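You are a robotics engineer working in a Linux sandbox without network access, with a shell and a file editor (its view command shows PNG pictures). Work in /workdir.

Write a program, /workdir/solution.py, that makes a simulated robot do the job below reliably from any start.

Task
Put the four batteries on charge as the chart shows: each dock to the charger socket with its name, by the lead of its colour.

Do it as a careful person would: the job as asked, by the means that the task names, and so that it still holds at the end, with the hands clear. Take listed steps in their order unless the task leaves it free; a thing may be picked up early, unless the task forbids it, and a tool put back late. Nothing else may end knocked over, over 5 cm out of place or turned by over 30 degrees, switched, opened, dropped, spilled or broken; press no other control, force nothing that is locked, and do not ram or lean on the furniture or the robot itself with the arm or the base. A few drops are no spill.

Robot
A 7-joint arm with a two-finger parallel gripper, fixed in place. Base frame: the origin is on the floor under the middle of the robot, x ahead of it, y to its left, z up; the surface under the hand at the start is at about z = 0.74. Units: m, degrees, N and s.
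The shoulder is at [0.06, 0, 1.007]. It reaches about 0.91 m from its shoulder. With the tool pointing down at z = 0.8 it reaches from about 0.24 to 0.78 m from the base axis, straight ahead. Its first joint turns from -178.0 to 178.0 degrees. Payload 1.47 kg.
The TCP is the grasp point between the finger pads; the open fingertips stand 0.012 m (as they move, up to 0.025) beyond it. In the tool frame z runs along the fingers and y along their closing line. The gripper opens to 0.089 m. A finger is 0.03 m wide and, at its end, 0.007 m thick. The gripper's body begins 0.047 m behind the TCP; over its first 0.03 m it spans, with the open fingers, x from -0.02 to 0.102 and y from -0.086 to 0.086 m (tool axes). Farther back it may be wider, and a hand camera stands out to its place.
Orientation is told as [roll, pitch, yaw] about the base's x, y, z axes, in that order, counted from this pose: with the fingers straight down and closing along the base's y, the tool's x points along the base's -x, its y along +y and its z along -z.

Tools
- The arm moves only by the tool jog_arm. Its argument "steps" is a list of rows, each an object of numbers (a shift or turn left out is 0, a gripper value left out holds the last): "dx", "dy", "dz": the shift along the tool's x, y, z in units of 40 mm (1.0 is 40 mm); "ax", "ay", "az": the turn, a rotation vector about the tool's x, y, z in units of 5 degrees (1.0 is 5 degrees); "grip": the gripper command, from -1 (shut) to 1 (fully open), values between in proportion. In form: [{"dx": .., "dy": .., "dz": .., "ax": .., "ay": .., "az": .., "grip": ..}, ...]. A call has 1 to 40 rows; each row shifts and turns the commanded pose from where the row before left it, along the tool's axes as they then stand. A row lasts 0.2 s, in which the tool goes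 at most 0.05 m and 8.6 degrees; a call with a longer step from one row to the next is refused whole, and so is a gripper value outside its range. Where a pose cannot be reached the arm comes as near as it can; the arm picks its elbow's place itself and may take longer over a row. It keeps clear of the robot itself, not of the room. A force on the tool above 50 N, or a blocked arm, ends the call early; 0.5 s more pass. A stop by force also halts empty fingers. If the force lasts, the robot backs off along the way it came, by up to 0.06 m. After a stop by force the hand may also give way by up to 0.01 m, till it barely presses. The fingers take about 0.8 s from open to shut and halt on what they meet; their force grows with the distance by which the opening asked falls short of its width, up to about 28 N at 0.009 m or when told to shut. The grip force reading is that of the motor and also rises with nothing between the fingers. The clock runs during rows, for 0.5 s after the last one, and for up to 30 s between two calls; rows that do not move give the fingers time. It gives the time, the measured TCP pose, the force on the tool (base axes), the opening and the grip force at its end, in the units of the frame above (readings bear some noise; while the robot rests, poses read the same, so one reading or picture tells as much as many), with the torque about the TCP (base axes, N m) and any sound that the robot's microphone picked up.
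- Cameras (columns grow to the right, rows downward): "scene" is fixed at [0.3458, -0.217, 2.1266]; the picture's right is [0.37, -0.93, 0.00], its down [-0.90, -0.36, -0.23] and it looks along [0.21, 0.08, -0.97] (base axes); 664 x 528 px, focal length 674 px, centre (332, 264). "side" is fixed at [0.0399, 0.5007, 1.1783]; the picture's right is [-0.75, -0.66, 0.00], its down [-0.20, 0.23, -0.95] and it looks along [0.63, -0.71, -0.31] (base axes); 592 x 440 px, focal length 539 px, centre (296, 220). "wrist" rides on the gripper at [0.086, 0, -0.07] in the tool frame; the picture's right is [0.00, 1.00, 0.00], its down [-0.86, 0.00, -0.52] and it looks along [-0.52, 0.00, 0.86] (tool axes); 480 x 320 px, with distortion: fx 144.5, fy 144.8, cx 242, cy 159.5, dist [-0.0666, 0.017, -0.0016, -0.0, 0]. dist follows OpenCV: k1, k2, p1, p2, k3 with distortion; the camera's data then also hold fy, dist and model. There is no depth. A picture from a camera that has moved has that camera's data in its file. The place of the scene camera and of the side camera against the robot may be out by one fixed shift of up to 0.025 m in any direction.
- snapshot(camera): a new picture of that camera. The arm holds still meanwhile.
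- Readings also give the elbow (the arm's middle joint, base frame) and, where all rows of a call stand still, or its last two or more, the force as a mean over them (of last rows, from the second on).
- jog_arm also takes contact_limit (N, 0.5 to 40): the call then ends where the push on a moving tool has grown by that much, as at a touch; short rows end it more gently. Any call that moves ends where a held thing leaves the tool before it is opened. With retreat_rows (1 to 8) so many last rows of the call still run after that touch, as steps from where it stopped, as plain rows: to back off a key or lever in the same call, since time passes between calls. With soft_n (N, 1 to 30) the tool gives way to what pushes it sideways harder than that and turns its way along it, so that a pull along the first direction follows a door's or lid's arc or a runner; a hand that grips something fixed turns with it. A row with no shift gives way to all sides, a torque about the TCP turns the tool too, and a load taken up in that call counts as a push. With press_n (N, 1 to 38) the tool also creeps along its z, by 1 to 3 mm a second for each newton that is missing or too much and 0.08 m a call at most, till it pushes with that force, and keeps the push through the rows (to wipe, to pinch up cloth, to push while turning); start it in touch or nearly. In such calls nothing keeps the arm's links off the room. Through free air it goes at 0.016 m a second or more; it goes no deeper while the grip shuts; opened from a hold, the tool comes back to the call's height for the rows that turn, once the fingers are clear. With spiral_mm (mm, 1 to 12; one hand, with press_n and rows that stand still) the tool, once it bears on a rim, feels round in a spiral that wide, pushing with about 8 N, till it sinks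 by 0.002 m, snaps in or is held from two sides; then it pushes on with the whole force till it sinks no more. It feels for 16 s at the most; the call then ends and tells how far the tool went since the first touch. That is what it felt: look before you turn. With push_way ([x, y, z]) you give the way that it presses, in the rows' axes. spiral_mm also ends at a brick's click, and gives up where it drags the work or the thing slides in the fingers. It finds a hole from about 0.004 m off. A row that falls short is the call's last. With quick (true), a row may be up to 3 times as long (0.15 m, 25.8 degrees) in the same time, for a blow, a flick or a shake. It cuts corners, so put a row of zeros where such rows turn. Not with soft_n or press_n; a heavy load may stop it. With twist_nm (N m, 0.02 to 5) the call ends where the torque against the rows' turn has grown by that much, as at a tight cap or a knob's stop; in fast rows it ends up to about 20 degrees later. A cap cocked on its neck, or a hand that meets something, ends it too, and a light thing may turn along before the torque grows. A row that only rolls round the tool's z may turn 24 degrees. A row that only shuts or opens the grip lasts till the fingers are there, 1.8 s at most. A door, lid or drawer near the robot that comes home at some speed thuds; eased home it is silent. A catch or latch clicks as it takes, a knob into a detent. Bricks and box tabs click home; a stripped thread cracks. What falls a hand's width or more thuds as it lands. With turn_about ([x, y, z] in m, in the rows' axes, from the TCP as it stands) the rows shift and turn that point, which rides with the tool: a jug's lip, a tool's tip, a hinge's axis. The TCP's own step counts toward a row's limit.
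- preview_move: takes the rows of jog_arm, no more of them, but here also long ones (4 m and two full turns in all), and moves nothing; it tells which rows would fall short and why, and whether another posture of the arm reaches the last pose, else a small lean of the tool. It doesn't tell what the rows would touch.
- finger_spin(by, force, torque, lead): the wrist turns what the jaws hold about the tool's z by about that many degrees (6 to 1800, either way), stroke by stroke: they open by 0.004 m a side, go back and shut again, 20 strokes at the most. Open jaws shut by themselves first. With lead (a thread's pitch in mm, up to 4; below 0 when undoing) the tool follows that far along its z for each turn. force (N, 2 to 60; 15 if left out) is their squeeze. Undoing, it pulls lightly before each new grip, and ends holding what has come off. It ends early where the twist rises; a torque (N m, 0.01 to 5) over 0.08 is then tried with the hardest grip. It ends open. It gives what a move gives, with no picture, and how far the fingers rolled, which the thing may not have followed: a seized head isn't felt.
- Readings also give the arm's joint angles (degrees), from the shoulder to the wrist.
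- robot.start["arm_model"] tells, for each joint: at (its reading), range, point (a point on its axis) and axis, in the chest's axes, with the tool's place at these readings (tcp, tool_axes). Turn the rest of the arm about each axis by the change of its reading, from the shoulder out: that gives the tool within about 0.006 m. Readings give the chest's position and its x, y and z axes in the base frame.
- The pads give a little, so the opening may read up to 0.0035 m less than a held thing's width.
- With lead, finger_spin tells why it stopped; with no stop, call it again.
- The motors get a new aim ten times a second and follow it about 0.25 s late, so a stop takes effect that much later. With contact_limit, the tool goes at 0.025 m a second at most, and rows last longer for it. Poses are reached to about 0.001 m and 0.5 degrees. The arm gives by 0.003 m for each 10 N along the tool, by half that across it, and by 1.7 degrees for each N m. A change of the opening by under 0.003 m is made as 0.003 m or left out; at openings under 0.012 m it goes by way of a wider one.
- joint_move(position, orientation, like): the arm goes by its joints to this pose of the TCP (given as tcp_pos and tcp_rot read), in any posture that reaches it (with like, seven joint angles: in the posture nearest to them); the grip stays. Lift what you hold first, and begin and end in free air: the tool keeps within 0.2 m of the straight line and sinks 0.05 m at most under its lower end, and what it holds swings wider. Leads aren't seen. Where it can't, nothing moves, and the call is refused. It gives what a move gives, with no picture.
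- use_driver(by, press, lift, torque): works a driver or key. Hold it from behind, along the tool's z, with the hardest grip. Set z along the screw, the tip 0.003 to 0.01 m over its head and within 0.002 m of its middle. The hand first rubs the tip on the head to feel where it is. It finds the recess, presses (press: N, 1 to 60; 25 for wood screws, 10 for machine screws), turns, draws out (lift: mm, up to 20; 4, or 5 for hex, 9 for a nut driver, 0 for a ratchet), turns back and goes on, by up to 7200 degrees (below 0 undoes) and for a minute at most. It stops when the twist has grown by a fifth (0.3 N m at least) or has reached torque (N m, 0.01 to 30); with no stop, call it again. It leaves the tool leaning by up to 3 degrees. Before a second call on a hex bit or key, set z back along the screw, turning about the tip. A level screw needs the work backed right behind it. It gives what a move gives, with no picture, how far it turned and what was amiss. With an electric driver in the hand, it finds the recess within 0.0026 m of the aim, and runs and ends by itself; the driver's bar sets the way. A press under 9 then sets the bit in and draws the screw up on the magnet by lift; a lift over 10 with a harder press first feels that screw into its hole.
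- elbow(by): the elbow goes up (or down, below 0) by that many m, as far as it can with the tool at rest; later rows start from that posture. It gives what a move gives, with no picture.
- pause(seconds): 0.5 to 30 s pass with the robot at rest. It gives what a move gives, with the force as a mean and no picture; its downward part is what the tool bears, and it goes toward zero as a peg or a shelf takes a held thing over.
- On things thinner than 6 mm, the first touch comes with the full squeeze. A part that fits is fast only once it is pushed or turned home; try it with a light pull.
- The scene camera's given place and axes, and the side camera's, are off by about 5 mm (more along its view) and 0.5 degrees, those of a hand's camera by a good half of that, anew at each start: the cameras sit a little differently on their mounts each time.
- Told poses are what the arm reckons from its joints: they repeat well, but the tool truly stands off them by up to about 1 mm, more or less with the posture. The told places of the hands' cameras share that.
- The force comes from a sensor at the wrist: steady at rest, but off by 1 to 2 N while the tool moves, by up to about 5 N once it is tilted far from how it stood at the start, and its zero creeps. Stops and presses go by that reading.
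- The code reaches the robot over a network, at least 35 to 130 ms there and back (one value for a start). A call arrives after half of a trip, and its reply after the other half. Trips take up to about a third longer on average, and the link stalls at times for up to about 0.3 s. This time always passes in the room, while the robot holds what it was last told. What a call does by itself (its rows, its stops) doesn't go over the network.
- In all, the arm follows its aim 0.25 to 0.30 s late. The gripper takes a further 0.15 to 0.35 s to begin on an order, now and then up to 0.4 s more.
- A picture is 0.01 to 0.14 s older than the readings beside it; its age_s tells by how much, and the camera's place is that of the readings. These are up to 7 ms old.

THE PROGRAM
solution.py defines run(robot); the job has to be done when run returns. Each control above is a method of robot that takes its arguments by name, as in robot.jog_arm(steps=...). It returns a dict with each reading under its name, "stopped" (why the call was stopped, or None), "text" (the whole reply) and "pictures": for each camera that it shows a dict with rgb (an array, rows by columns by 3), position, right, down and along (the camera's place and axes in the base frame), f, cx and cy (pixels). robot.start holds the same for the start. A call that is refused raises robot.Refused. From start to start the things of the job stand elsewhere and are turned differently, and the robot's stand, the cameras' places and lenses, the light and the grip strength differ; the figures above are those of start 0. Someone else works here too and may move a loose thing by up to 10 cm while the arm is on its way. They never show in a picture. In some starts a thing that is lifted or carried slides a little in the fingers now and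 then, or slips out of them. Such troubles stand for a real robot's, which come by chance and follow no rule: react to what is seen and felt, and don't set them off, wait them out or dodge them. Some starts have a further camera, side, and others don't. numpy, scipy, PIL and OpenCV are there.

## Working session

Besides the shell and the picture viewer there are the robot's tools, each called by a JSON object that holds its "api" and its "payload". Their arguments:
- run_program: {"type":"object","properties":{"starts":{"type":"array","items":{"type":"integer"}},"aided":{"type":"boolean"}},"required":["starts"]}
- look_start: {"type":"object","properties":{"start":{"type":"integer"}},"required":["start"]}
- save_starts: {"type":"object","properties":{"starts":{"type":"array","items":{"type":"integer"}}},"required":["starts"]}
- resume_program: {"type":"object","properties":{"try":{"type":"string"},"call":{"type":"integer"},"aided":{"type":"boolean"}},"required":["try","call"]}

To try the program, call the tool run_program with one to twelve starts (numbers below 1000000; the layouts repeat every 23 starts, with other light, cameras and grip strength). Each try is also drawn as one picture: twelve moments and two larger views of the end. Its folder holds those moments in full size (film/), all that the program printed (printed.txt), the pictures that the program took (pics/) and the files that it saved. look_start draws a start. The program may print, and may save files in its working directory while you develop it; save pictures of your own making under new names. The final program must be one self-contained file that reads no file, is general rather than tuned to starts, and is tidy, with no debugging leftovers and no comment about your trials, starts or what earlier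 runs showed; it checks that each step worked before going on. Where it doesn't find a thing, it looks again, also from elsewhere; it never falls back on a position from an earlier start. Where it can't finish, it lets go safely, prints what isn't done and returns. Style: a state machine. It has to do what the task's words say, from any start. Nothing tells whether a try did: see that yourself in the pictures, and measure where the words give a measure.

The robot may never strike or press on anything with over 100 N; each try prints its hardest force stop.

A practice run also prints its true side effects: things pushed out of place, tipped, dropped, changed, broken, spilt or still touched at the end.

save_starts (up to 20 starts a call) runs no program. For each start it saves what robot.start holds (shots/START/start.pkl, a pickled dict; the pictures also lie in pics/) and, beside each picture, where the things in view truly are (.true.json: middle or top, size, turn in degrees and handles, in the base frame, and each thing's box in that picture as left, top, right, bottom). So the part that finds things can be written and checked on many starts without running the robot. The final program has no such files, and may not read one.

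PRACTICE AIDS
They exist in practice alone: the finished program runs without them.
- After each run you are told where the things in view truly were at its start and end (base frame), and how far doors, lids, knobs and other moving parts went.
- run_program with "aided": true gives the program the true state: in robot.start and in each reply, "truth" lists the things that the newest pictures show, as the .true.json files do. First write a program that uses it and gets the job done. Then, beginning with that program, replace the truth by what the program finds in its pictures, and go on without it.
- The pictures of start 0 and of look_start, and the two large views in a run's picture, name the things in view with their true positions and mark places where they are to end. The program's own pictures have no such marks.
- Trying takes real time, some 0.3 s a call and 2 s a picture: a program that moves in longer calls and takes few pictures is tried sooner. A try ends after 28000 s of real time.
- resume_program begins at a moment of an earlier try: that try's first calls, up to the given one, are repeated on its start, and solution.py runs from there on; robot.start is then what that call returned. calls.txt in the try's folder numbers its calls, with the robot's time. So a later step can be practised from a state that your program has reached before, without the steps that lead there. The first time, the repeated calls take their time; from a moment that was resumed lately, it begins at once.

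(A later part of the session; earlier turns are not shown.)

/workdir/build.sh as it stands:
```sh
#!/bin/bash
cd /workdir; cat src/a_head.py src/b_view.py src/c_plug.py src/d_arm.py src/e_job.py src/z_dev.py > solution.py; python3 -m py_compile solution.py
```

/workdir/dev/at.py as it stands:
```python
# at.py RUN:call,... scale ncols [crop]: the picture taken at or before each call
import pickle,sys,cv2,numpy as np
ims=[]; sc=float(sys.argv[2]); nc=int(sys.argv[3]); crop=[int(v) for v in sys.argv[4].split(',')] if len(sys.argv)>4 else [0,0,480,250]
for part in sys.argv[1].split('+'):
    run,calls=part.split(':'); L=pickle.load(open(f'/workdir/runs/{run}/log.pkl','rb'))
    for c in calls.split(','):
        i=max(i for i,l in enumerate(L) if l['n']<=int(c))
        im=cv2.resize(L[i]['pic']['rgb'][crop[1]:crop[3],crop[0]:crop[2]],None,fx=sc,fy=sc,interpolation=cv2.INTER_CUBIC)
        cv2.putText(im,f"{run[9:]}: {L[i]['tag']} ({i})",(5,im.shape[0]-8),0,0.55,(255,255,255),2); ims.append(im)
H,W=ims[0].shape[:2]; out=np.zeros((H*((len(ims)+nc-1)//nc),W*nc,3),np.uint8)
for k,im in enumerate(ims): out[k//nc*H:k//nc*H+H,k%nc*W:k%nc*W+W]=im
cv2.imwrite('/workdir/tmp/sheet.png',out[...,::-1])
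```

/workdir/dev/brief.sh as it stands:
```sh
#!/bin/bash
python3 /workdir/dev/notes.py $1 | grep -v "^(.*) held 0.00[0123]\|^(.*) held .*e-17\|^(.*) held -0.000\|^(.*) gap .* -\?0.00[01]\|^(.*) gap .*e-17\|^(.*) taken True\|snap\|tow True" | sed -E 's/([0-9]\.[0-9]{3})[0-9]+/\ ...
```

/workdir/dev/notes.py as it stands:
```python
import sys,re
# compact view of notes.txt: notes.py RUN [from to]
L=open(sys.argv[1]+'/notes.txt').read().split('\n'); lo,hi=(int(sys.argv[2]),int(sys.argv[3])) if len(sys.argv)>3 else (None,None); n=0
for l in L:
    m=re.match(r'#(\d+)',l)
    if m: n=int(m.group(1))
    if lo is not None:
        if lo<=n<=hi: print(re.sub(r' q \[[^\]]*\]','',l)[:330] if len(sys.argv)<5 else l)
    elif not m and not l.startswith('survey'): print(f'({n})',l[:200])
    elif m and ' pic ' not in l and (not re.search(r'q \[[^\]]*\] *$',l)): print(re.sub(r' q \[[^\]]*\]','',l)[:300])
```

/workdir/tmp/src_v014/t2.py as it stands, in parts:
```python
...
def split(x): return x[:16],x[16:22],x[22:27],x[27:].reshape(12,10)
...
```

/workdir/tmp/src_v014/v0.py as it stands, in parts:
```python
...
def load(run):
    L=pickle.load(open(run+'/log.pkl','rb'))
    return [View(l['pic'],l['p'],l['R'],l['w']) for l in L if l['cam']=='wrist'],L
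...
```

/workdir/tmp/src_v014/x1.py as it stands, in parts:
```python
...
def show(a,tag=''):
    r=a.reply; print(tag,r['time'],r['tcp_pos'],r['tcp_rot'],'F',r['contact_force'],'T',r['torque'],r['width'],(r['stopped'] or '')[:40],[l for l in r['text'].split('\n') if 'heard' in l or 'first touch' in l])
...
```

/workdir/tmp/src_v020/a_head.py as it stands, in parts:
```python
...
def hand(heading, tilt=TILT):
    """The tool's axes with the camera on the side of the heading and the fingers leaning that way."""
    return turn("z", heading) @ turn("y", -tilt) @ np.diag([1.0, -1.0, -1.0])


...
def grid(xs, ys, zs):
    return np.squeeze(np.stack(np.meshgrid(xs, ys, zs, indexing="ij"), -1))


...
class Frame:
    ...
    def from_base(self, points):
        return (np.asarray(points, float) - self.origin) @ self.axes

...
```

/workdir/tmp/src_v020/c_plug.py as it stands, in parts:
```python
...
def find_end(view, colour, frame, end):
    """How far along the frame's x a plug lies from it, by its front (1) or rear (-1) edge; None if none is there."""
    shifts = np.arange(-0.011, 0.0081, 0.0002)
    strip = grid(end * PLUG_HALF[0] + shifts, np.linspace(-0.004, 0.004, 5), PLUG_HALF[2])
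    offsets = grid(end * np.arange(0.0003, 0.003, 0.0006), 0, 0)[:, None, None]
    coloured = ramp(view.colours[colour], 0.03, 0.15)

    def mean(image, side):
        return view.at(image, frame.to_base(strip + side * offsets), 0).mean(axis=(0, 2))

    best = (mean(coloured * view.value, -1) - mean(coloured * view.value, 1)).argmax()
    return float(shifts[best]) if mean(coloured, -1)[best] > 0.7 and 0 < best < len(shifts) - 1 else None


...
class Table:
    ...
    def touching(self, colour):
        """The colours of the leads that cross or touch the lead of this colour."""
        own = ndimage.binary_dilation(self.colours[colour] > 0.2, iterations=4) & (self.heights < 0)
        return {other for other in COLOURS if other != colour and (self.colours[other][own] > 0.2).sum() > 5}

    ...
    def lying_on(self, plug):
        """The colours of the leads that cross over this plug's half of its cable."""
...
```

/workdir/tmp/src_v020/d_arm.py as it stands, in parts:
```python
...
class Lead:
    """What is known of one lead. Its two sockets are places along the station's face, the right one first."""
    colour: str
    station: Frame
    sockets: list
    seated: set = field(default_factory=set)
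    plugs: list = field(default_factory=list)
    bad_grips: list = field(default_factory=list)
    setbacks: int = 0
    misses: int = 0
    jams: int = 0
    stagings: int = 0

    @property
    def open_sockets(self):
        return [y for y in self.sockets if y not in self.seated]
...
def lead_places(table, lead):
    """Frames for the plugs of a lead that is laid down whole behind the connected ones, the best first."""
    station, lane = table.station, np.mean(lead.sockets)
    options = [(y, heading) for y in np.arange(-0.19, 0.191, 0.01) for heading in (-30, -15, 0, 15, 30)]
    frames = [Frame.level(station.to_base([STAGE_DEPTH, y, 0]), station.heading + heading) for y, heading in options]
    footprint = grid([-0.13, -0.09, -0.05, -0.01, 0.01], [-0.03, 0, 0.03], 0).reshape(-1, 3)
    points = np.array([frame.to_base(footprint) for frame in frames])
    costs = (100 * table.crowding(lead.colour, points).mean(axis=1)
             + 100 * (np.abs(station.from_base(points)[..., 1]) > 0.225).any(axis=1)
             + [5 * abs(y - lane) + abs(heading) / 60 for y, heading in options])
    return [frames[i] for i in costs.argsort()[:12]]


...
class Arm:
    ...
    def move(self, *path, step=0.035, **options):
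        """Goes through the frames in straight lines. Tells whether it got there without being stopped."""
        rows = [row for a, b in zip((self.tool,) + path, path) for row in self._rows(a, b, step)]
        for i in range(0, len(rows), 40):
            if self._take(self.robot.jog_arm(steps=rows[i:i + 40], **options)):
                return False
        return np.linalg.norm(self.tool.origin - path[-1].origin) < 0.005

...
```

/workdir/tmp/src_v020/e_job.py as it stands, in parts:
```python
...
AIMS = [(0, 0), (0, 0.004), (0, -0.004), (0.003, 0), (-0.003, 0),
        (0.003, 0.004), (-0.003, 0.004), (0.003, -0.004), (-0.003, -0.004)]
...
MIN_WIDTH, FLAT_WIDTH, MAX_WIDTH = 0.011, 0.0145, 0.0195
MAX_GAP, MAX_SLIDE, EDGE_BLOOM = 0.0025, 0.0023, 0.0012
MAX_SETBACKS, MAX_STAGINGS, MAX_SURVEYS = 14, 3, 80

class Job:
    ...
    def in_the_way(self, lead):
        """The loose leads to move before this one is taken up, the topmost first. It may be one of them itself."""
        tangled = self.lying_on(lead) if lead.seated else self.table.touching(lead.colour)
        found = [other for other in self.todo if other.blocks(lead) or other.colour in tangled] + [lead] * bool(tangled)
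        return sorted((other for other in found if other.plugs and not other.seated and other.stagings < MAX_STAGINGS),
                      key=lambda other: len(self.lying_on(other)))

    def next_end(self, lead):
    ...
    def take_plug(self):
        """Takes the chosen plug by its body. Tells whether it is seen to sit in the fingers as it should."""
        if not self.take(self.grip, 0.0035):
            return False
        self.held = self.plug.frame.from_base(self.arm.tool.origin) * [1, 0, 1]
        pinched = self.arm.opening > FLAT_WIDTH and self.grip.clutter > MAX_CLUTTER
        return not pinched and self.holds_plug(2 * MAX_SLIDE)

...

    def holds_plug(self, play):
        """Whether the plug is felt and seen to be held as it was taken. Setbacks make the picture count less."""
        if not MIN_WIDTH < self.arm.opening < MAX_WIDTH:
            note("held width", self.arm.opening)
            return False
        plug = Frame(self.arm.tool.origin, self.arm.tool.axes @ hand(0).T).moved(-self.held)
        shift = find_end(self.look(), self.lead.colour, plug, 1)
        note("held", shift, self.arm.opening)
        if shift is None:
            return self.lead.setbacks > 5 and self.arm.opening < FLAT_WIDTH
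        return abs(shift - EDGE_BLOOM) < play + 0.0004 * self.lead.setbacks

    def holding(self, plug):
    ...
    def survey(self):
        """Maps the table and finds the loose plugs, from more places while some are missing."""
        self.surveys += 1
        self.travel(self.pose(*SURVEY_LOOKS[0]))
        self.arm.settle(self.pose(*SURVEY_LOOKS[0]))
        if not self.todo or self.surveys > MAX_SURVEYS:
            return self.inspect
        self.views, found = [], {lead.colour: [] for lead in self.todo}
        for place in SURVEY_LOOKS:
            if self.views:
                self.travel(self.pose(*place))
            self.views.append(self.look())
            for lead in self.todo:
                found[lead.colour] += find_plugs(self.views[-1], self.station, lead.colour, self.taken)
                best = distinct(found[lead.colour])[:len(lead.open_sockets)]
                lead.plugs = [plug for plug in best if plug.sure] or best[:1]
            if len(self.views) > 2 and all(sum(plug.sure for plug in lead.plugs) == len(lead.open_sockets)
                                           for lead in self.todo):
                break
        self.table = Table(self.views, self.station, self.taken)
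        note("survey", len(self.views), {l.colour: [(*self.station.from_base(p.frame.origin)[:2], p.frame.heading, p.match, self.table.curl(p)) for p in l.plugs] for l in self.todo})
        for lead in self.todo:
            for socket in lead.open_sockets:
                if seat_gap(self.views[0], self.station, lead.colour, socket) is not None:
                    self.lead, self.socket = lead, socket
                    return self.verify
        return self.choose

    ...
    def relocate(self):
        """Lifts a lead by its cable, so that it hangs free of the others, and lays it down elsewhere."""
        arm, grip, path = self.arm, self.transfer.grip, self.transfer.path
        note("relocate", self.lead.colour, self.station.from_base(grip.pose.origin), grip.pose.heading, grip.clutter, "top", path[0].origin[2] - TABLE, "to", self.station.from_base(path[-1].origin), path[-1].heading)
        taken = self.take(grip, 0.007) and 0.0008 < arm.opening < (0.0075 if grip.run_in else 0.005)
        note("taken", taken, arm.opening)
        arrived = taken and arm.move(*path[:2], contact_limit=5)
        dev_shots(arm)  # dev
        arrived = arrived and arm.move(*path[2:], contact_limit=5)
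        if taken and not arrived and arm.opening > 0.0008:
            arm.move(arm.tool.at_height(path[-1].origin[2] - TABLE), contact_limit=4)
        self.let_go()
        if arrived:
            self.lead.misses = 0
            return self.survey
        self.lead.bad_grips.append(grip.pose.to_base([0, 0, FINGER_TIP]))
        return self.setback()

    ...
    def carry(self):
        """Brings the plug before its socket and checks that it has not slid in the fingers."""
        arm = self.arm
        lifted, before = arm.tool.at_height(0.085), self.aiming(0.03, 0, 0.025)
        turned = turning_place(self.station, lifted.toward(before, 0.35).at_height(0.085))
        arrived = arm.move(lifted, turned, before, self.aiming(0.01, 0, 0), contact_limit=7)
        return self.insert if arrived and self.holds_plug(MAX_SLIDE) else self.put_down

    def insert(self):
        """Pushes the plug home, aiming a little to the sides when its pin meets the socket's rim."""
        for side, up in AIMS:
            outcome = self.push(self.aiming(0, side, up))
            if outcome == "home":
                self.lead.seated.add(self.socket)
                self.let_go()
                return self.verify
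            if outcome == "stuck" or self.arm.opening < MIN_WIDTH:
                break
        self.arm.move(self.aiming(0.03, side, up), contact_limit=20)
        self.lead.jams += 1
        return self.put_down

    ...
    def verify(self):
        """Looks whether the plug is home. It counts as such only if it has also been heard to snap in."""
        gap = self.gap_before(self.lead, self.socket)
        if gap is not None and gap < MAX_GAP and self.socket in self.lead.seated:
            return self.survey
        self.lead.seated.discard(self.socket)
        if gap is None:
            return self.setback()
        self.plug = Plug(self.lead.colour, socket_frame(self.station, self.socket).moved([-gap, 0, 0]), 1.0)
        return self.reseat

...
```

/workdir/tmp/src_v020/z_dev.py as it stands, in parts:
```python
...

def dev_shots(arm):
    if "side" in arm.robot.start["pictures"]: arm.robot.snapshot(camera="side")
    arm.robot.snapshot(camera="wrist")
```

```bash
cd /workdir && for s in 19 20 21 22; do echo "== $s"; dev/brief.sh runs/020_start$s 140 | grep -v "touch\|station\|inspect\|push .* home\|w 0.02[0-9] 0.*1: the force"; done
```

```text
== 19
(22) stage red for red True
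(22) relocate red [-0.208 0.001 0.027] 51.7 11.17 top 0.246 to [-0.383 0.19 0.029] 89.84
(39) stage green for yellow True
(39) relocate green [-0.270 0.071 0.027] -54.43 0.356 top 0.241 to [-0.378 0.01 0.029] -90.16
(56) stage red for blue True
(56) relocate red [-0.379 0.150 0.027] -43.07 2.586 top 0.236 to [-0.373 0.19 0.029] -90.16
(76) approach blue -0.02 [-0.049 0.167] winding 25.24 1.06 None
(76) relocate blue [-0.102 0.141 0.027] 31.08 0.098 top 0.146 to [-0.138 0.13 0.029] 5.169
(93) stage red for blue True
(93) relocate red [-0.376 0.190 0.027] -81.26 1.84 top 0.236 to [-0.373 0.19 0.029] -90.16
(110) stage blue for blue True
(110) relocate blue [-0.226 0.084 0.027] -46.6 8.127 top 0.266 to [-0.385 0.08 0.029] -90.16
(130) approach red 0.06 [-0.241 0.129] winding -10.45 0.997 [0 0.028]
(164) approach red 0.217 [-0.183 0.228] winding 77.63 1.002 [0 0.028]
(193) stage yellow for yellow True
(193) relocate yellow [-0.296 -0.078 0.027] 47.35 13.45 top 0.256 to [-0.385 -0.15 0.029] 89.84
(212) approach yellow 0.02 [-0.231 -0.096] winding -0.070 1.026 [12.63 0.028]
(243) approach yellow -0.129 [-0.215 -0.176] winding -66.98 1.015 [0 0.028]
(272) stage blue for green True
(272) relocate blue [-0.365 0.103 0.027] -1.351 28.28 top 0.251 to [-0.385 0.12 0.029] -90.16
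(290) stage blue for green True
(290) relocate blue [-0.340 0.162 0.027] -16.64 6.607 top 0.236 to [-0.373 0.12 0.029] -90.16
(308) stage green for green True
(308) relocate green [-0.348 0.050 0.027] 12.08 3.118 top 0.236 to [-0.373 -0.14 0.029] 89.84
(327) approach blue -0.02 [-0.23 0.045] winding -21.09 1.009 [0 0.028]
(358) approach blue 0.129 [-0.186 0.101] winding 72 1.004 [0 0.028]
(391) approach green -0.217 [-0.224 -0.079] winding 45.96 0.998 [12.17 0.019]
(425) approach green -0.06 [-0.206 -0.038] winding 93.93 0.975 [0 0.028]
(457) 
== 20
(21) stage red for green True
(21) relocate red [-0.263 -0.056 0.026] 8.611 2.393 top 0.251 to [-0.385 -0.06 0.028] 90.02
(40) approach yellow 0.02 [-0.173 -0.124] winding 21.66 1.043 [0.587 0.028]
(71) approach yellow -0.129 [-0.136 -0.171] winding -65.43 1.068 [0 0.028]
(102) stage green for blue True
(102) relocate green [-0.244 0.063 0.026] 50.23 0.299 top 0.236 to [-0.373 -0.18 0.028] 90.02
(121) approach blue -0.02 [-0.123 0.154] winding 4.298 1.066 [0 0.028]
(155) approach blue 0.129 [-0.119 0.199] winding 70.39 1.045 [0 0.028]
(186) approach red 0.217 [-0.274 0.035] winding 50.28 0.970 [0 0.028]
(219) approach red 0.06 [-0.174 0.017] winding -81.11 1.03 [116.6 0.019]
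(219) relocate red [-0.169 0.113 0.026] -81.09 0.029 top 0.186 to [-0.166 0.121 0.028] -27.04
(238) approach red 0.06 [-0.153 0.157] winding 71.82 1.018 [0 0.028]
(243) held 0.007 0.013
(254) approach red 0.06 [-0.158 0.118] winding -151.5 1.072 None
(254) relocate red [-0.114 0.148 0.026] 34.53 5.699 top 0.141 to [-0.220 0.161 0.028] 102.5
#262 move t508 [0.495 0.072 0.768] [-0.2 -0.1 -77.4] F [0.3 0.5 2.4] w 0.003 27.9  5: the force on the tool changed by as much as was asked;
(274) approach red 0.06 [-0.187 0.113] winding -143.3 1.036 None
(274) relocate red [-0.155 0.153 0.026] 72.76 0.055 top 0.141 to [-0.159 0.202 0.028] 122
#282 move t552 [0.556 0.113 0.768] [-0.3 0 -58.3] F [-0.6 -0.4 3.2] w 0.002 28  5: the force on the tool changed by as much as was asked; 
(294) approach green -0.217 [-0.217 -0.119] winding 47.69 1.002 [2.242 0.028]
(324) approach green -0.06 [-0.228 -0.058] winding 95.56 0.956 [0 0.028]
(356) approach red 0.06 [-0.117 0.152] winding -74.58 1.038 [0 0.028]
(390) 
== 21
(22) stage yellow for yellow True
(22) relocate yellow [-0.311 -0.109 0.027] 47.96 4.536 top 0.236 to [-0.373 1.681e-16 0.029] 89.84
(40) stage green for red True
(40) relocate green [-0.212 0.146 0.027] -13.52 2.007 top 0.291 to [-0.385 -0.19 0.029] 89.84
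(58) stage blue for red True
(58) relocate blue [-0.254 0.158 0.027] 26.13 1.828 top 0.246 to [-0.383 0.16 0.029] 89.84
(78) approach red 0.217 [-0.108 -0.013] winding 27.28 1.048 [0 0.028]
(110) approach red 0.06 [-0.091 -0.030] winding -52.08 1.05 [0 0.028]
(140) approach green -0.06 [-0.359 -0.087] winding 78.46 0.952 [0 0.028]
(170) approach green -0.217 [-0.186 -0.211] winding -80.39 1.016 [0 0.028]
(200) stage yellow for yellow True
(200) relocate yellow [-0.307 -0.010 0.027] -60.42 0.949 top 0.236 to [-0.373 -0.05 0.029] -90.16
(219) approach yellow -0.129 [-0.196 -0.035] winding 23.69 1.026 [4.328 0.028]
(251) approach yellow 0.02 [-0.219 0.035] winding 91.83 0.986 [0 0.028]
(282) approach blue -0.02 [-0.200 0.193] winding 23.13 1.033 [0.824 0.028]
(313) approach blue 0.129 [-0.219 0.185] winding 99.67 0.965 [0 0.028]
(343) 
== 22
(21) stage red for blue True
(21) relocate red [-0.207 -0.063 0.026] -87.05 0.289 top 0.266 to [-0.385 0.19 0.028] -90.21
(41) approach blue -0.02 [-0.068 0.146] winding 33.34 1.068 [0 0.028]
(72) approach blue 0.129 [-0.097 0.193] winding 57.65 1.054 [0 0.028]
(77) held 0.005 0.012
(101) approach red 0.06 [-0.223 0.146] winding -12.31 1.015 [0.110 0.028]
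(133) approach red 0.217 [-0.208 0.238] winding 86.88 0.967 [0 0.028]
(138) held 0.006 0.013
(149) approach red 0.217 [-0.207 0.238] winding 86.13 0.961 [0 0.028]
(154) held 0.006 0.013
(165) approach red 0.217 [-0.207 0.237] winding 86.91 0.947 [0 0.028]
(165) relocate red [-0.210 0.184 0.026] 86.7 0.305 top 0.141 to [-0.165 0.133 0.028] 60.86
(185) approach red 0.217 [-0.138 0.180] winding 60.67 1.029 [0 0.028]
(190) held 0.005 0.012
(214) stage green for yellow True
(214) relocate green [-0.290 -0.078 0.026] 62.52 3.388 top 0.236 to [-0.373 -0.08 0.028] 89.79
(233) approach yellow 0.02 [-0.062 -0.107] winding 20.9 1.045 [0 0.028]
(264) approach yellow -0.129 [-0.039 -0.154] winding -40.03 1.076 None
(264) relocate yellow [-0.086 -0.118 0.029] -34.25 0.725 top 0.144 to [-0.138 -0.124 0.031] -32.88
(284) approach yellow -0.129 [-0.094 -0.153] winding -59.38 1.073 [0 0.028]
(315) approach green -0.217 [-0.213 -0.033] winding 43.05 1.01 [0.792 0.028]
(320) held 0.004 0.012
(347) approach green -0.06 [-0.219 -0.004] winding 102.1 0.958 [0 0.028]
(352) held 0.007 0.012
(364) approach green -0.06 [-0.217 -0.004] winding 102.8 0.965 [0 0.028]
(369) held 0.007 0.012
(381) approach green -0.06 [-0.216 -0.004] winding 102.5 0.969 [0 0.028]
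(381) relocate green [-0.206 -0.056 0.026] -77.71 1.329 top 0.141 to [-0.214 -0.151 0.028] -104.5
(400) approach green -0.06 [-0.199 -0.097] winding 83.73 0.996 [0 0.028]
(405) held 0.006 0.012
(433) 
```

```bash
cd /workdir && python3 dev/notes.py runs/020_start19 | grep "touch\|stage" | cut -c1-170 | head -32; python3 dev/at.py 020_start19:18,35,52,70,89,106,124,189,268,286,304,321 1.07 3 0,0,480,260
```

```text
(22) touch {red:[[green] []] blue:[[green] [green]] yellow:[[red green] []] green:[[blue red] [red]]}
(22) stage red for red True
(39) touch {red:[[blue] []] blue:[[red green] [green]] green:[[blue] []]}
(39) stage green for yellow True
(56) touch {red:[[blue] []] blue:[[red] []] yellow:[[green] []] green:[[yellow] []]}
(56) stage red for blue True
(74) touch {yellow:[[green] []] green:[[yellow] []]}
(93) touch {red:[[blue] []] blue:[[red] []] yellow:[[green] []] green:[[yellow] []]}
(93) stage red for blue True
(110) touch {red:[[blue] []] blue:[[red] []] yellow:[[green] []] green:[[yellow] []]}
(110) stage blue for blue True
(128) touch {blue:[[green] []] yellow:[[green] []] green:[[blue yellow] [blue]]}
(162) touch {red:[[blue green] []] blue:[[red green] [red]] yellow:[[green] []] green:[[blue red yellow] [blue]]}
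(193) touch {blue:[[green] []] yellow:[[green] []] green:[[blue yellow] [blue]]}
(193) stage yellow for yellow True
(210) touch {blue:[[green] []] green:[[blue] [blue]]}
(241) touch {blue:[[green] []] yellow:[[green] []] green:[[blue yellow] [blue]]}
(272) touch {blue:[[green] []] green:[[blue] [blue]]}
(272) stage blue for green True
(290) touch {blue:[[green] []] green:[[blue] []]}
(290) stage blue for green True
(308) touch {blue:[[green] []] green:[[blue] []]}
(308) stage green for green True
(325) touch {}
(356) touch {blue:[[yellow] []] green:[[blue] []]}
(389) touch {}
(423) touch {}
```

View /workdir/tmp/sheet.png

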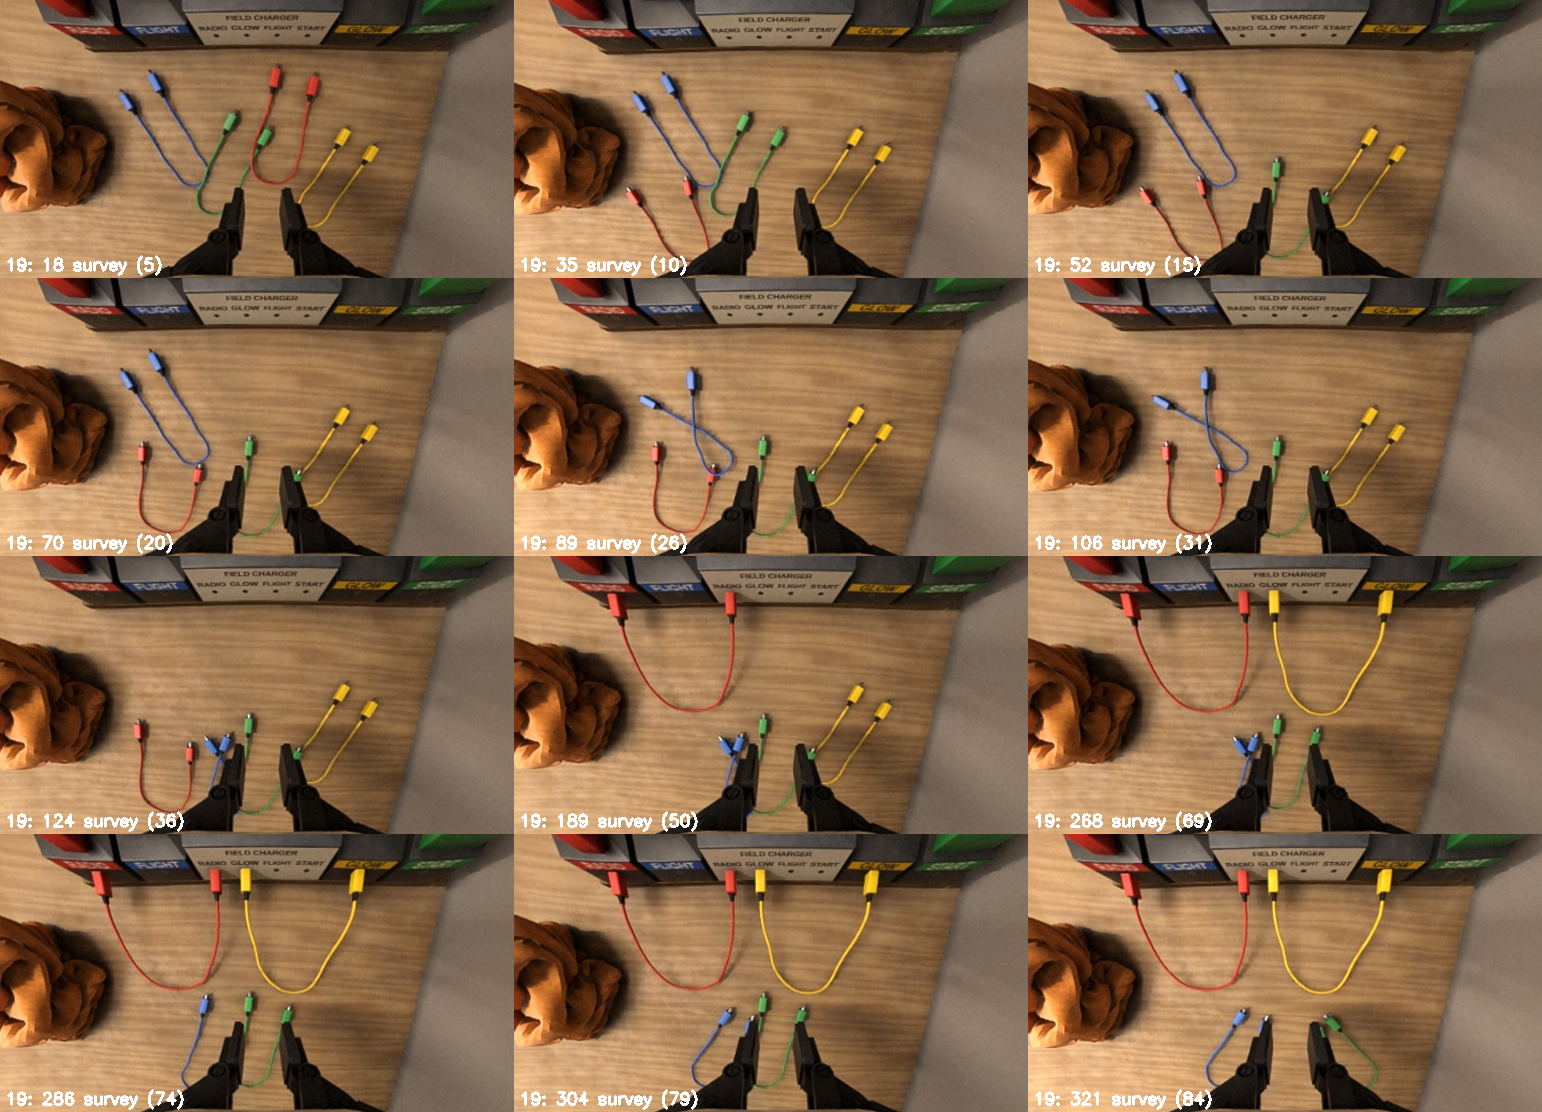

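```bash
cd /workdir && cat > dev/held.py <<'EOF'
# held.py RUN...: measured shift of a held plug against the truth
import pickle,sys,re,numpy as np
exec(open('/workdir/src/a_head.py').read())
rows=[]
for run in sys.argv[1:]:
    L=pickle.load(open(run+'/log.pkl','rb')); N=open(run+'/notes.txt').read().split('\n')
    for k,l in enumerate(N):
        m=re.match(r'#(\d+) pic (\d+) .*holds_plug',l)
        if not m or not N[k+1].startswith('held'): continue
        e=L[int(m.group(2))]; sh=N[k+1].split()[1]
        if not e['truth']: continue
        T=min((t for t in e['truth'] if t['name'].endswith('plug')),key=lambda t:np.linalg.norm(np.array(t['centre'])-e['p']-0.025*e['R'][:,2]))
        F=Frame(e['p'],e['R']@hand(0).T); d=F.from_base(T['centre'])
        rows.append((run[5:],int(m.group(1)),T['name'][:-5],round(F.heading),e['p'][2]<0.785,np.nan if sh=='None' else float(sh)*1000,d[0]*1000,d[1]*1000,d[2]*1000,T['tilt'],e['p'][0],e['p'][1]))
for low in (True,False):
  for lo,hi in ((-180,-70),(-70,-30),(-30,30),(30,70),(70,180)):
    r=np.array([x[5:10] for x in rows if x[4]==low and lo<=x[3]<hi])
    if len(r): print('table' if low else 'socket',lo,hi,len(r),'mean',np.round(np.nanmean(r,0),1),'sd',np.round(np.nanstd(r,0),1))
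for x in rows:
    if abs(x[5]-1.2)>3.4 or x[5]!=x[5]: print(x[:5],np.round(x[5:],2))
EOF
python3 dev/held.py runs/020_start*; python3 dev/at.py 020_start22:133,138,347,352,400,405 1.6 2
```

```text
table -180 -70 5 mean [  2.3  12.9   0.5 -22.6  89.4] sd [1.1 0.5 1.3 0.6 1.2]
table -70 -30 7 mean [  1.6  12.4   0.3 -22.2  89.3] sd [1.3 0.5 0.5 0.4 1.7]
table -30 30 25 mean [  1.5  13.3   0.2 -22.4  90. ] sd [0.6 1.  0.6 0.4 0. ]
table 30 70 14 mean [  3.4  13.3  -0.1 -22.4  89. ] sd [1.2 1.4 0.3 0.6 3.6]
table 70 180 21 mean [  4.2  13.5  -0.  -22.9  90. ] sd [2.2 1.4 0.5 0.4 0. ]
socket -30 30 65 mean [  1.4  13.1   0.2 -23.   90.1] sd [0.7 1.  0.7 0.7 2.1]
('020_start15', 161, 'green', 65, np.True_) [  5.    13.74  -0.3  -22.18  90.     0.6   -0.1 ]
('020_start15', 241, 'blue', 101, np.True_) [ 6.200e+00  1.298e+01  6.000e-01 -2.281e+01  9.000e+01  4.700e-01
  2.000e-02]
('020_start15', 258, 'blue', 100, np.True_) [ 6.40e+00  1.24e+01  5.00e-02 -2.33e+01  9.00e+01  4.80e-01  2.00e-02]
('020_start18', 196, 'red', 93, np.True_) [  4.8   12.77  -0.15 -23.12  90.     0.5    0.2 ]
('020_start20', 243, 'red', 72, np.True_) [ 7.800e+00  1.820e+01 -0.000e+00 -2.376e+01  9.000e+01  5.600e-01
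  6.000e-02]
('020_start22', 77, 'blue', 57, np.True_) [  5.    12.69   0.11 -21.91  90.     0.61   0.09]
('020_start22', 138, 'red', 87, np.True_) [ 6.400e+00  1.314e+01  6.000e-02 -2.283e+01  9.000e+01  5.100e-01
  1.400e-01]
('020_start22', 154, 'red', 86, np.True_) [ 6.400e+00  1.389e+01 -2.000e-02 -2.302e+01  9.000e+01  5.100e-01
  1.400e-01]
('020_start22', 190, 'red', 60, np.True_) [ 5.400e+00  1.319e+01  3.800e-01 -2.218e+01  9.000e+01  5.700e-01
  8.000e-02]
('020_start22', 352, 'green', 102, np.True_) [  7.2   12.6    0.4  -23.48  90.     0.5   -0.11]
('020_start22', 369, 'green', 103, np.True_) [  7.2   13.49  -0.1  -22.5   90.     0.5   -0.11]
('020_start22', 405, 'green', 83, np.True_) [  6.6   11.8    0.43 -23.12  90.     0.52  -0.2 ]
```

View /workdir/tmp/sheet.png

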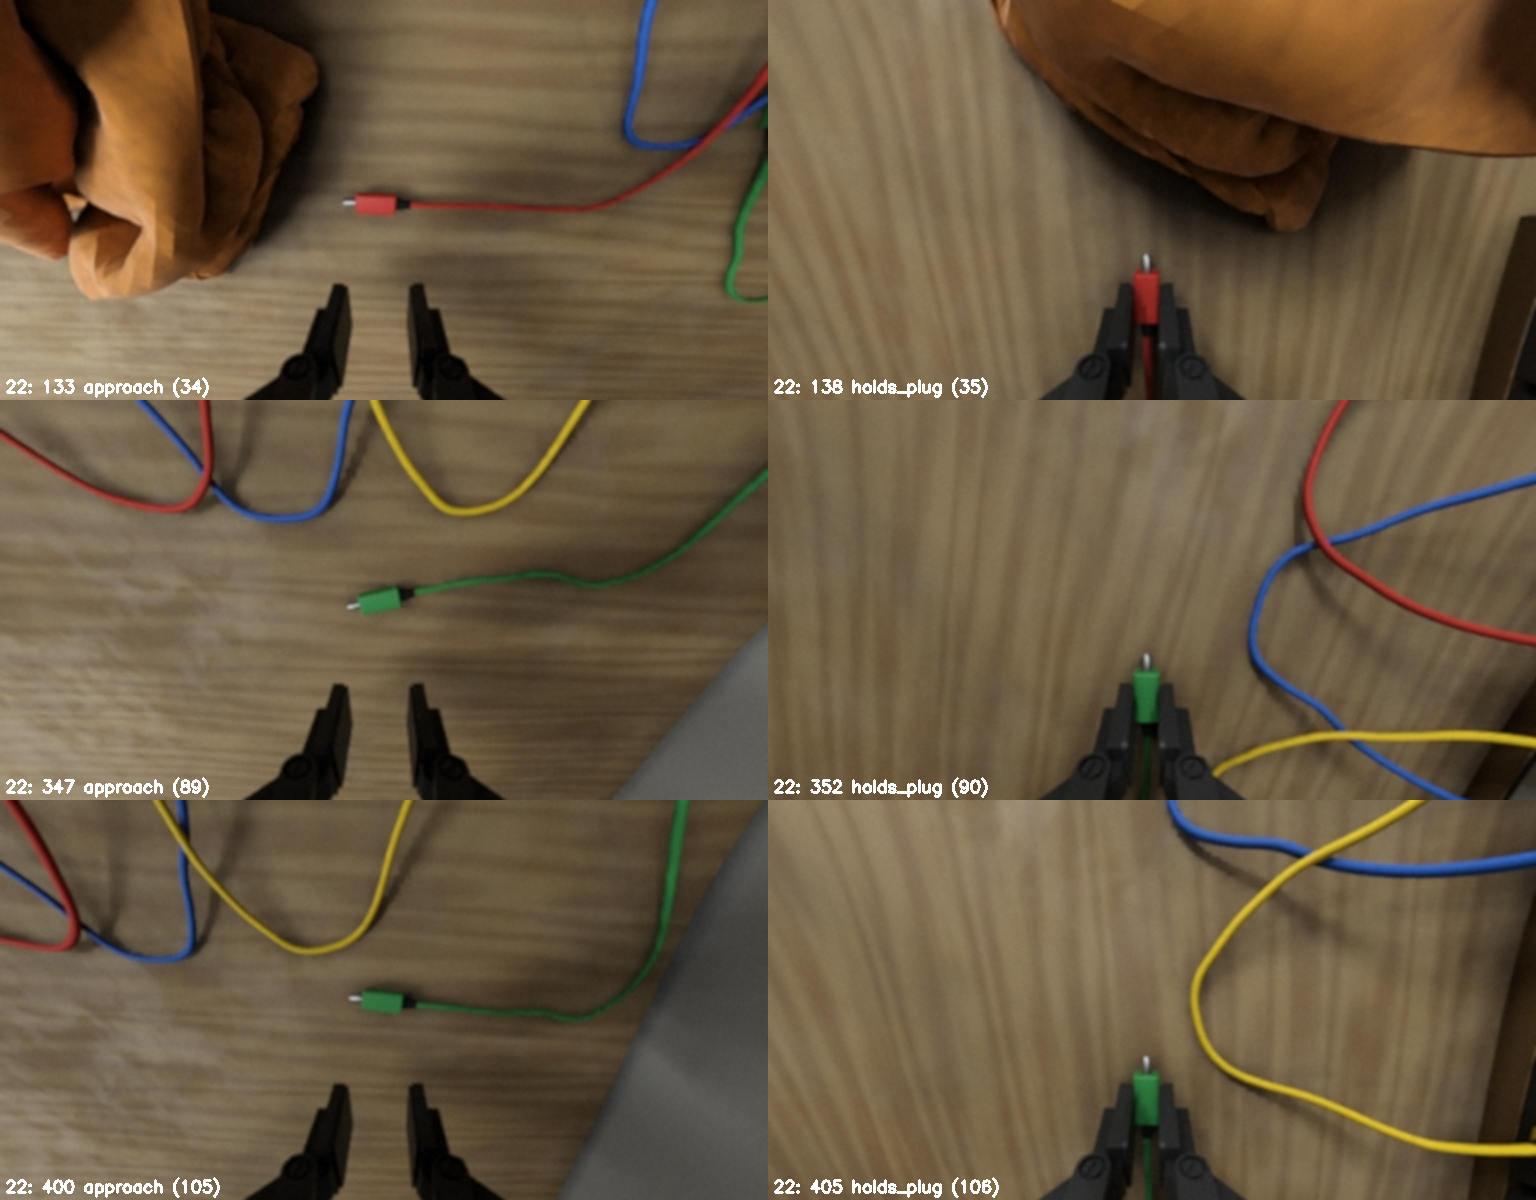

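```bash
cd /workdir && python3 dev/at.py 020_start20:180,213,219,238,243,254,274,356+020_start18:236,255,272,389 1.07 3 0,0,480,260; grep -c . runs/020_start20/notes.txt; python3 dev/notes.py runs/020_start20 236 246 | cut -c1-150
```

```text
480
#236 pic 58 look<look<survey
survey 3 {red:[[-0.1533 0.1556 72.89 0.8351 66]] green:[[-0.2178 -0.1201 49.15 1.066 -102] [-0.2526 -0.08713 25.37 1.009 114]]}
touch {}
#237 move t455 [0.5036 0.0677 0.8239] [0.1 14.5 -179.6] F [-0.4 0.1 0.5] w 0.0304 0.1 
#238 pic 59 look<look<approach
approach red 0.06 [-0.1532 0.157] winding 71.82 1.018 [0 0.028]
#239 jaws t456 [0.5039 0.067 0.8232] [0.1 14.5 -179.6] F [-0.4 -0.3 0.5] w 0.0272 0 
#240 move t461 [0.5585 0.0538 0.7946] [0.1 19.7 -108.3] F [-0.5 -0.4 0.6] w 0.0272 0 
#241 move t462 [0.5583 0.0554 0.7703] [-0.2 20.1 -108.4] F [-0.3 -0.3 0.8] w 0.0272 0 
#242 jaws t464 [0.5584 0.0556 0.7707] [-0.3 20.2 -108.3] F [-1.9 0 5.3] w 0.0131 27.8 
#243 pic 60 look<look<holds_plug
held 0.0078 0.0131
#244 jaws t466 [0.5582 0.0554 0.7707] [-0.3 20.1 -108.4] F [-0.3 -0.4 0.5] w 0.0228 0.2 
#245 move t467 [0.5534 0.0424 0.8062] [-0.3 20.1 -108.4] F [-0.4 -0.4 0.6] w 0.0228 0.1 
#246 jaws t469 [0.5536 0.0424 0.8062] [-0.2 20.1 -108.4] F [-0.5 -0.2 0.8] w 0.03 0.1 
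```

View /workdir/tmp/sheet.png

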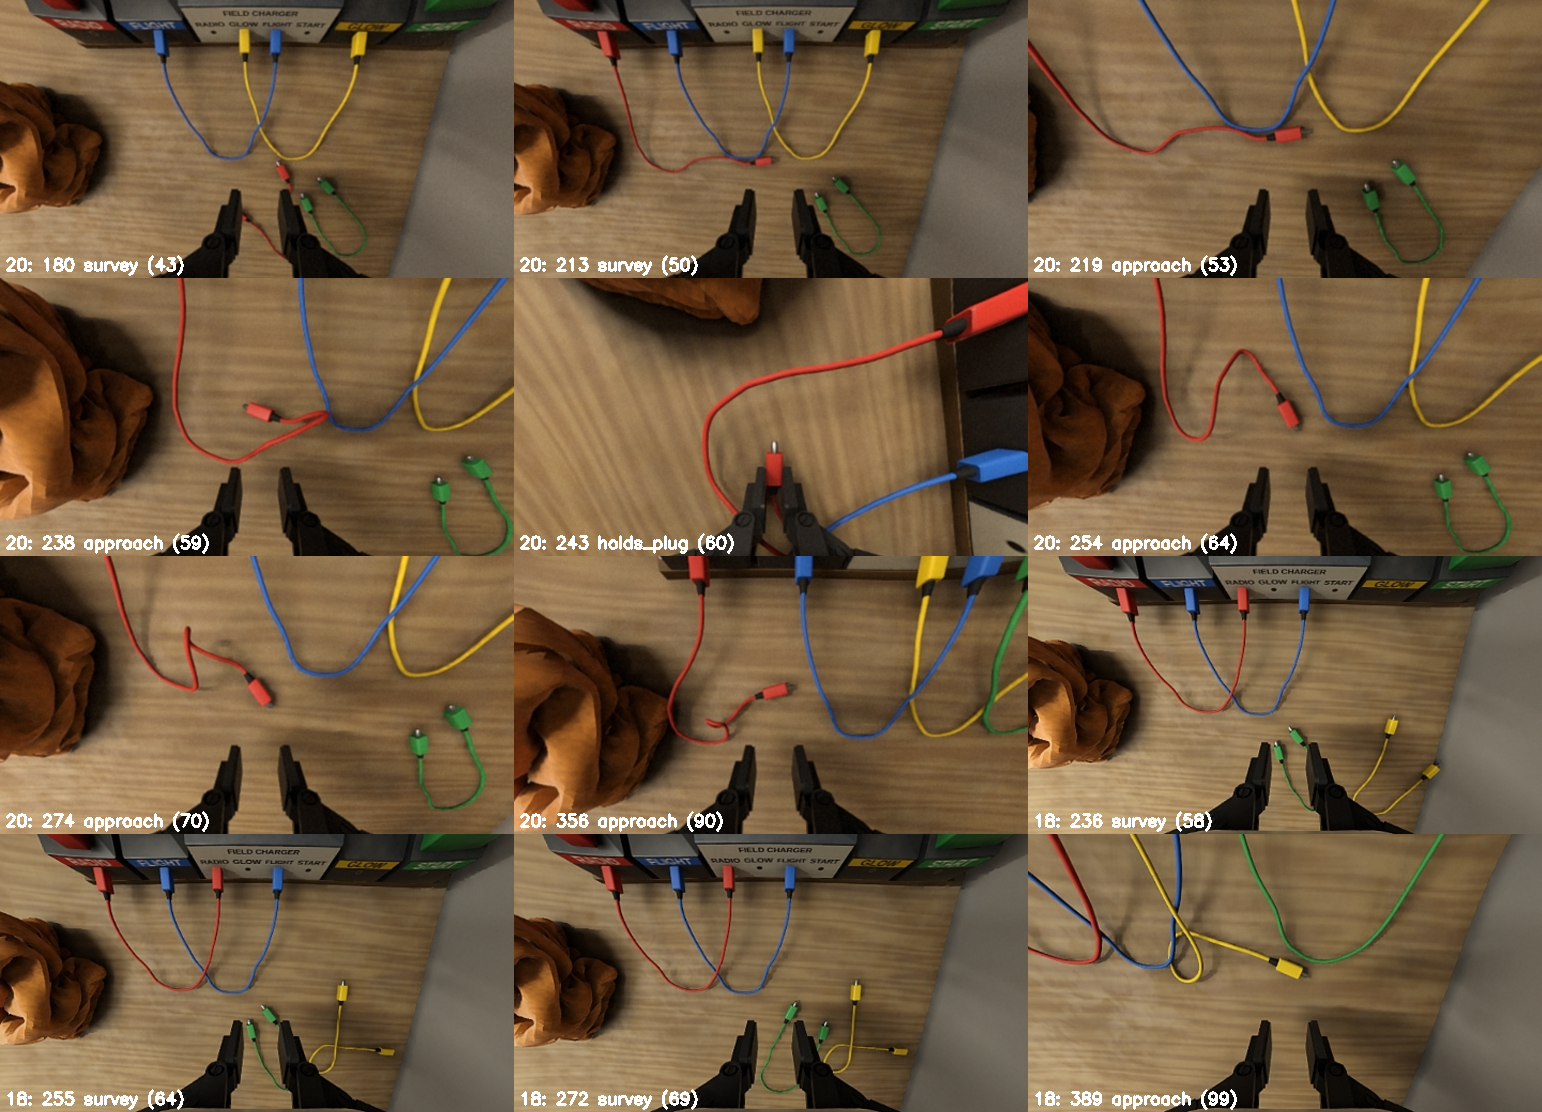

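```bash
cd /workdir && grep -h "stopped" runs/0{14,17,20}_*/notes.txt | sed -E 's/.*stopped in row [0-9]+: //; s/;.*//' | sort | uniq -c; grep -H "left the\|leaves\|thud\|slip" runs/0{14,17,20}_*/notes.txt | sed -E 's/ q \[[^]]*\]//' | cut -c1-260 | head; cat > dev/jumps.py <<'EOF'
# jumps.py RUN...: things that moved between two pictures although the hand stayed high and empty
import pickle,sys,re,numpy as np
for run in sys.argv[1:]:
    L=[l for l in pickle.load(open(run+'/log.pkl','rb')) if l['truth']]; last={}
    N=open(run+'/notes.txt').read().split('\n'); hand={}; cur=None
    for l in N:
        m=re.match(r'#(\d+)',l)
        if m: hand[int(m.group(1))]=cur
        m=re.match(r'(approach|relocate) (\w+)',l)
        if m: cur=m.group(2)
        if l.startswith('survey'): cur=None
    for l in L:
        for t in l['truth']:
            if t['name'].endswith('plug'): continue
            c=np.array(t['centre']); k=t['name']
            if k in last and np.linalg.norm(c-last[k][0])>0.015 and not any(hand.get(n)==k.split()[0] for n in range(last[k][1],l['n']+1)):
                print(run[5:],k,last[k][1],'->',l['n'],np.round(c-last[k][0],3),'handling',{hand.get(n) for n in range(last[k][1],l['n']+1)})
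            last[k]=(c,l['n'])
EOF
python3 dev/jumps.py runs/0{14,17,20}_*
```

```text
     53 the force on the tool changed by as much as was asked
      1 the held thing left the tool
runs/014_start12/notes.txt:#223 move t403 [0.5927 -0.0024 0.8264] [0.1 19.9 179.5] F [-1 0.5 0] w 0 22.4 stopped in row 6: the held thing left the tool; the commanded pose is now the measured one
014_start12 red lead 20 -> 31 [-0.144 -0.077  0.   ] handling {None}
014_start17 green lead 20 -> 32 [-0.077  0.05   0.   ] handling {None}
014_start17 yellow lead 118 -> 120 [0.045 0.081 0.001] handling {'red'}
014_start17 yellow lead 154 -> 166 [-0.026  0.14   0.002] handling {None, 'red'}
014_start17 yellow lead 170 -> 181 [0.001 0.019 0.   ] handling {None, 'red'}
014_start2 red lead 19 -> 30 [-0.102 -0.115  0.   ] handling {None}
014_start2 green lead 19 -> 30 [-0.113 -0.076  0.   ] handling {None}
014_start2 red lead 185 -> 187 [ 0.068 -0.006  0.   ] handling {'green'}
014_start2 red lead 215 -> 217 [0.012 0.017 0.   ] handling {'green'}
014_start2 green lead 367 -> 369 [0.028 0.05  0.031] handling {'red'}
014_start2 green lead 369 -> 376 [-0.012 -0.01  -0.021] handling {'red'}
014_start9 green lead 20 -> 32 [-0.12   0.107  0.   ] handling {None}
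014_start9 green lead 94 -> 105 [-0.047  0.027  0.   ] handling {None, 'blue'}
014_start9 yellow lead 114 -> 116 [0.066 0.103 0.001] handling {'red'}
014_start9 yellow lead 147 -> 149 [0.003 0.03  0.001] handling {'red'}
017_start13 blue lead 153 -> 159 [0.001 0.    0.031] handling {None, 'red'}
017_start13 blue lead 160 -> 167 [-0.001  0.003 -0.03 ] handling {'red'}
017_start17 yellow lead 124 -> 130 [0.011 0.014 0.019] handling {'blue', 'red'}
017_start2 green lead 21 -> 27 [-0.026  0.004  0.018] handling {None, 'red'}
017_start2 red lead 64 -> 66 [ 0.03  -0.008  0.   ] handling {'blue'}
020_start18 yellow lead 21 -> 27 [-0.006  0.028  0.074] handling {None, 'red'}
020_start18 yellow lead 28 -> 35 [-0.041 -0.002 -0.075] handling {'red'}
020_start18 yellow lead 121 -> 127 [0.017 0.168 0.02 ] handling {'blue', 'red'}
020_start18 green lead 121 -> 127 [-0.034 -0.073 -0.004] handling {'blue', 'red'}
020_start20 blue lead 219 -> 225 [ 0.021 -0.013  0.043] handling {None, 'red'}
020_start20 blue lead 226 -> 232 [-0.021  0.012 -0.042] handling {'red'}
020_start21 yellow lead 83 -> 85 [0.042 0.024 0.   ] handling {'red'}
```

```bash
cd /workdir && python3 - <<'EOF'
def sub(p, pairs):
    s=open(p).read()
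    for a,b in pairs:
        assert s.count(a)==1, (p,a,s.count(a))
        s=s.replace(a,b)
    open(p,'w').write(s)
sub('src/c_plug.py',[
('shifts = np.arange(-0.011, 0.0081, 0.0002)','shifts = np.arange(-0.011, 0.0081 + 0.003 * (end > 0), 0.0002)'),
])
sub('src/d_arm.py',[
('footprint = grid([-0.13, -0.09, -0.05, -0.01, 0.01], [-0.03, 0, 0.03], 0).reshape(-1, 3)',
 'footprint = grid([-0.13, -0.09, -0.05, -0.01, 0.03], [-0.05, -0.02, 0.02, 0.05], 0).reshape(-1, 3)'),
('[..., 1]) > 0.225).any(axis=1)','[..., 1]) > 0.23).any(axis=1)'),
('    seated: set = field(default_factory=set)\n','    seated: set = field(default_factory=set)\n    tried: set = field(default_factory=set)\n'),
])
sub('src/e_job.py',[
('''        tangled = self.lying_on(lead) if lead.seated else self.table.touching(lead.colour)
''','''        tangled = self.lying_on(lead)
        as_found = {other.colour for other in self.todo if not other.seated and not other.stagings}
        if lead.colour in as_found:
            tangled |= self.table.touching(lead.colour) & as_found
'''),
('self.holds_plug(2 * MAX_SLIDE)','self.holds_plug(*SHIFTS_ON_TABLE)'),
('self.holds_plug(MAX_SLIDE)','self.holds_plug(*SHIFTS_AT_SOCKET)'),
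('def holds_plug(self, play):','def holds_plug(self, least, most):'),
('''        return abs(shift - EDGE_BLOOM) < play + 0.0004 * self.lead.setbacks
''','''        return max(least - shift, shift - most) < 0.0004 * self.lead.setbacks
'''),
('MAX_GAP, MAX_SLIDE, EDGE_BLOOM = 0.0025, 0.0023, 0.0012\n','''MAX_GAP = 0.0025
# Where a held plug's front edge may show. A lit front face makes the plug look longer; at a socket it is in shade.
SHIFTS_ON_TABLE, SHIFTS_AT_SOCKET = (-0.003, 0.009), (-0.0012, 0.0038)
'''),
('''            for socket in lead.open_sockets:
                if seat_gap''','''            for socket in lead.tried - lead.seated:
                if seat_gap'''),
('''        self.lead.seated.discard(self.socket)
        if gap is None:
''','''        self.lead.seated.discard(self.socket)
        if gap is None:
            self.lead.tried.discard(self.socket)
'''),
('''        for side, up in AIMS:
''','''        self.lead.tried.add(self.socket)
        for side, up in AIMS:
'''),
('''        arrived = taken and arm.move(*path[:2], contact_limit=5)
        dev_shots(arm)  # dev
        arrived = arrived and arm.move(*path[2:], contact_limit=5)
''','''        arrived = taken and arm.move(*path, contact_limit=5)
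'''),
])
s=open('src/z_dev.py').read(); open('src/z_dev.py','w').write(s[:s.index('\ndef dev_shots')])
EOF
./build.sh; grep -n "stopped" runs/020_start20/notes.txt | tail -3 | cut -c1-200; cat runs/020_start19/printed.txt | tail -5
```

```text
324:#262 move t508 [0.4958 0.0726 0.7687] [-0.2 -0.1 -77.4] F [0.3 0.5 2.4] w 0.0032 27.9 q [-12 16 21 134 -12 30 -84 -0.01] stopped in row 5: the force on the tool changed by as much as was asked; th
344:#277 move t536 [0.5606 0.0635 0.7721] [-0.1 0 -107.2] F [-0.2 -0.3 2.8] w 0.0224 0.2 q [-19 27 27 119 -20 37 -51 -0.04] stopped in row 1: the force on the tool changed by as much as was asked; the
350:#282 move t552 [0.5563 0.113 0.7687] [-0.3 0 -58.3] F [-0.6 -0.4 3.2] w 0.0029 28 q [-18 29 32 118 -25 39 -91 -0.03] stopped in row 5: the force on the tool changed by as much as was asked; the co
All four docks are connected.
```

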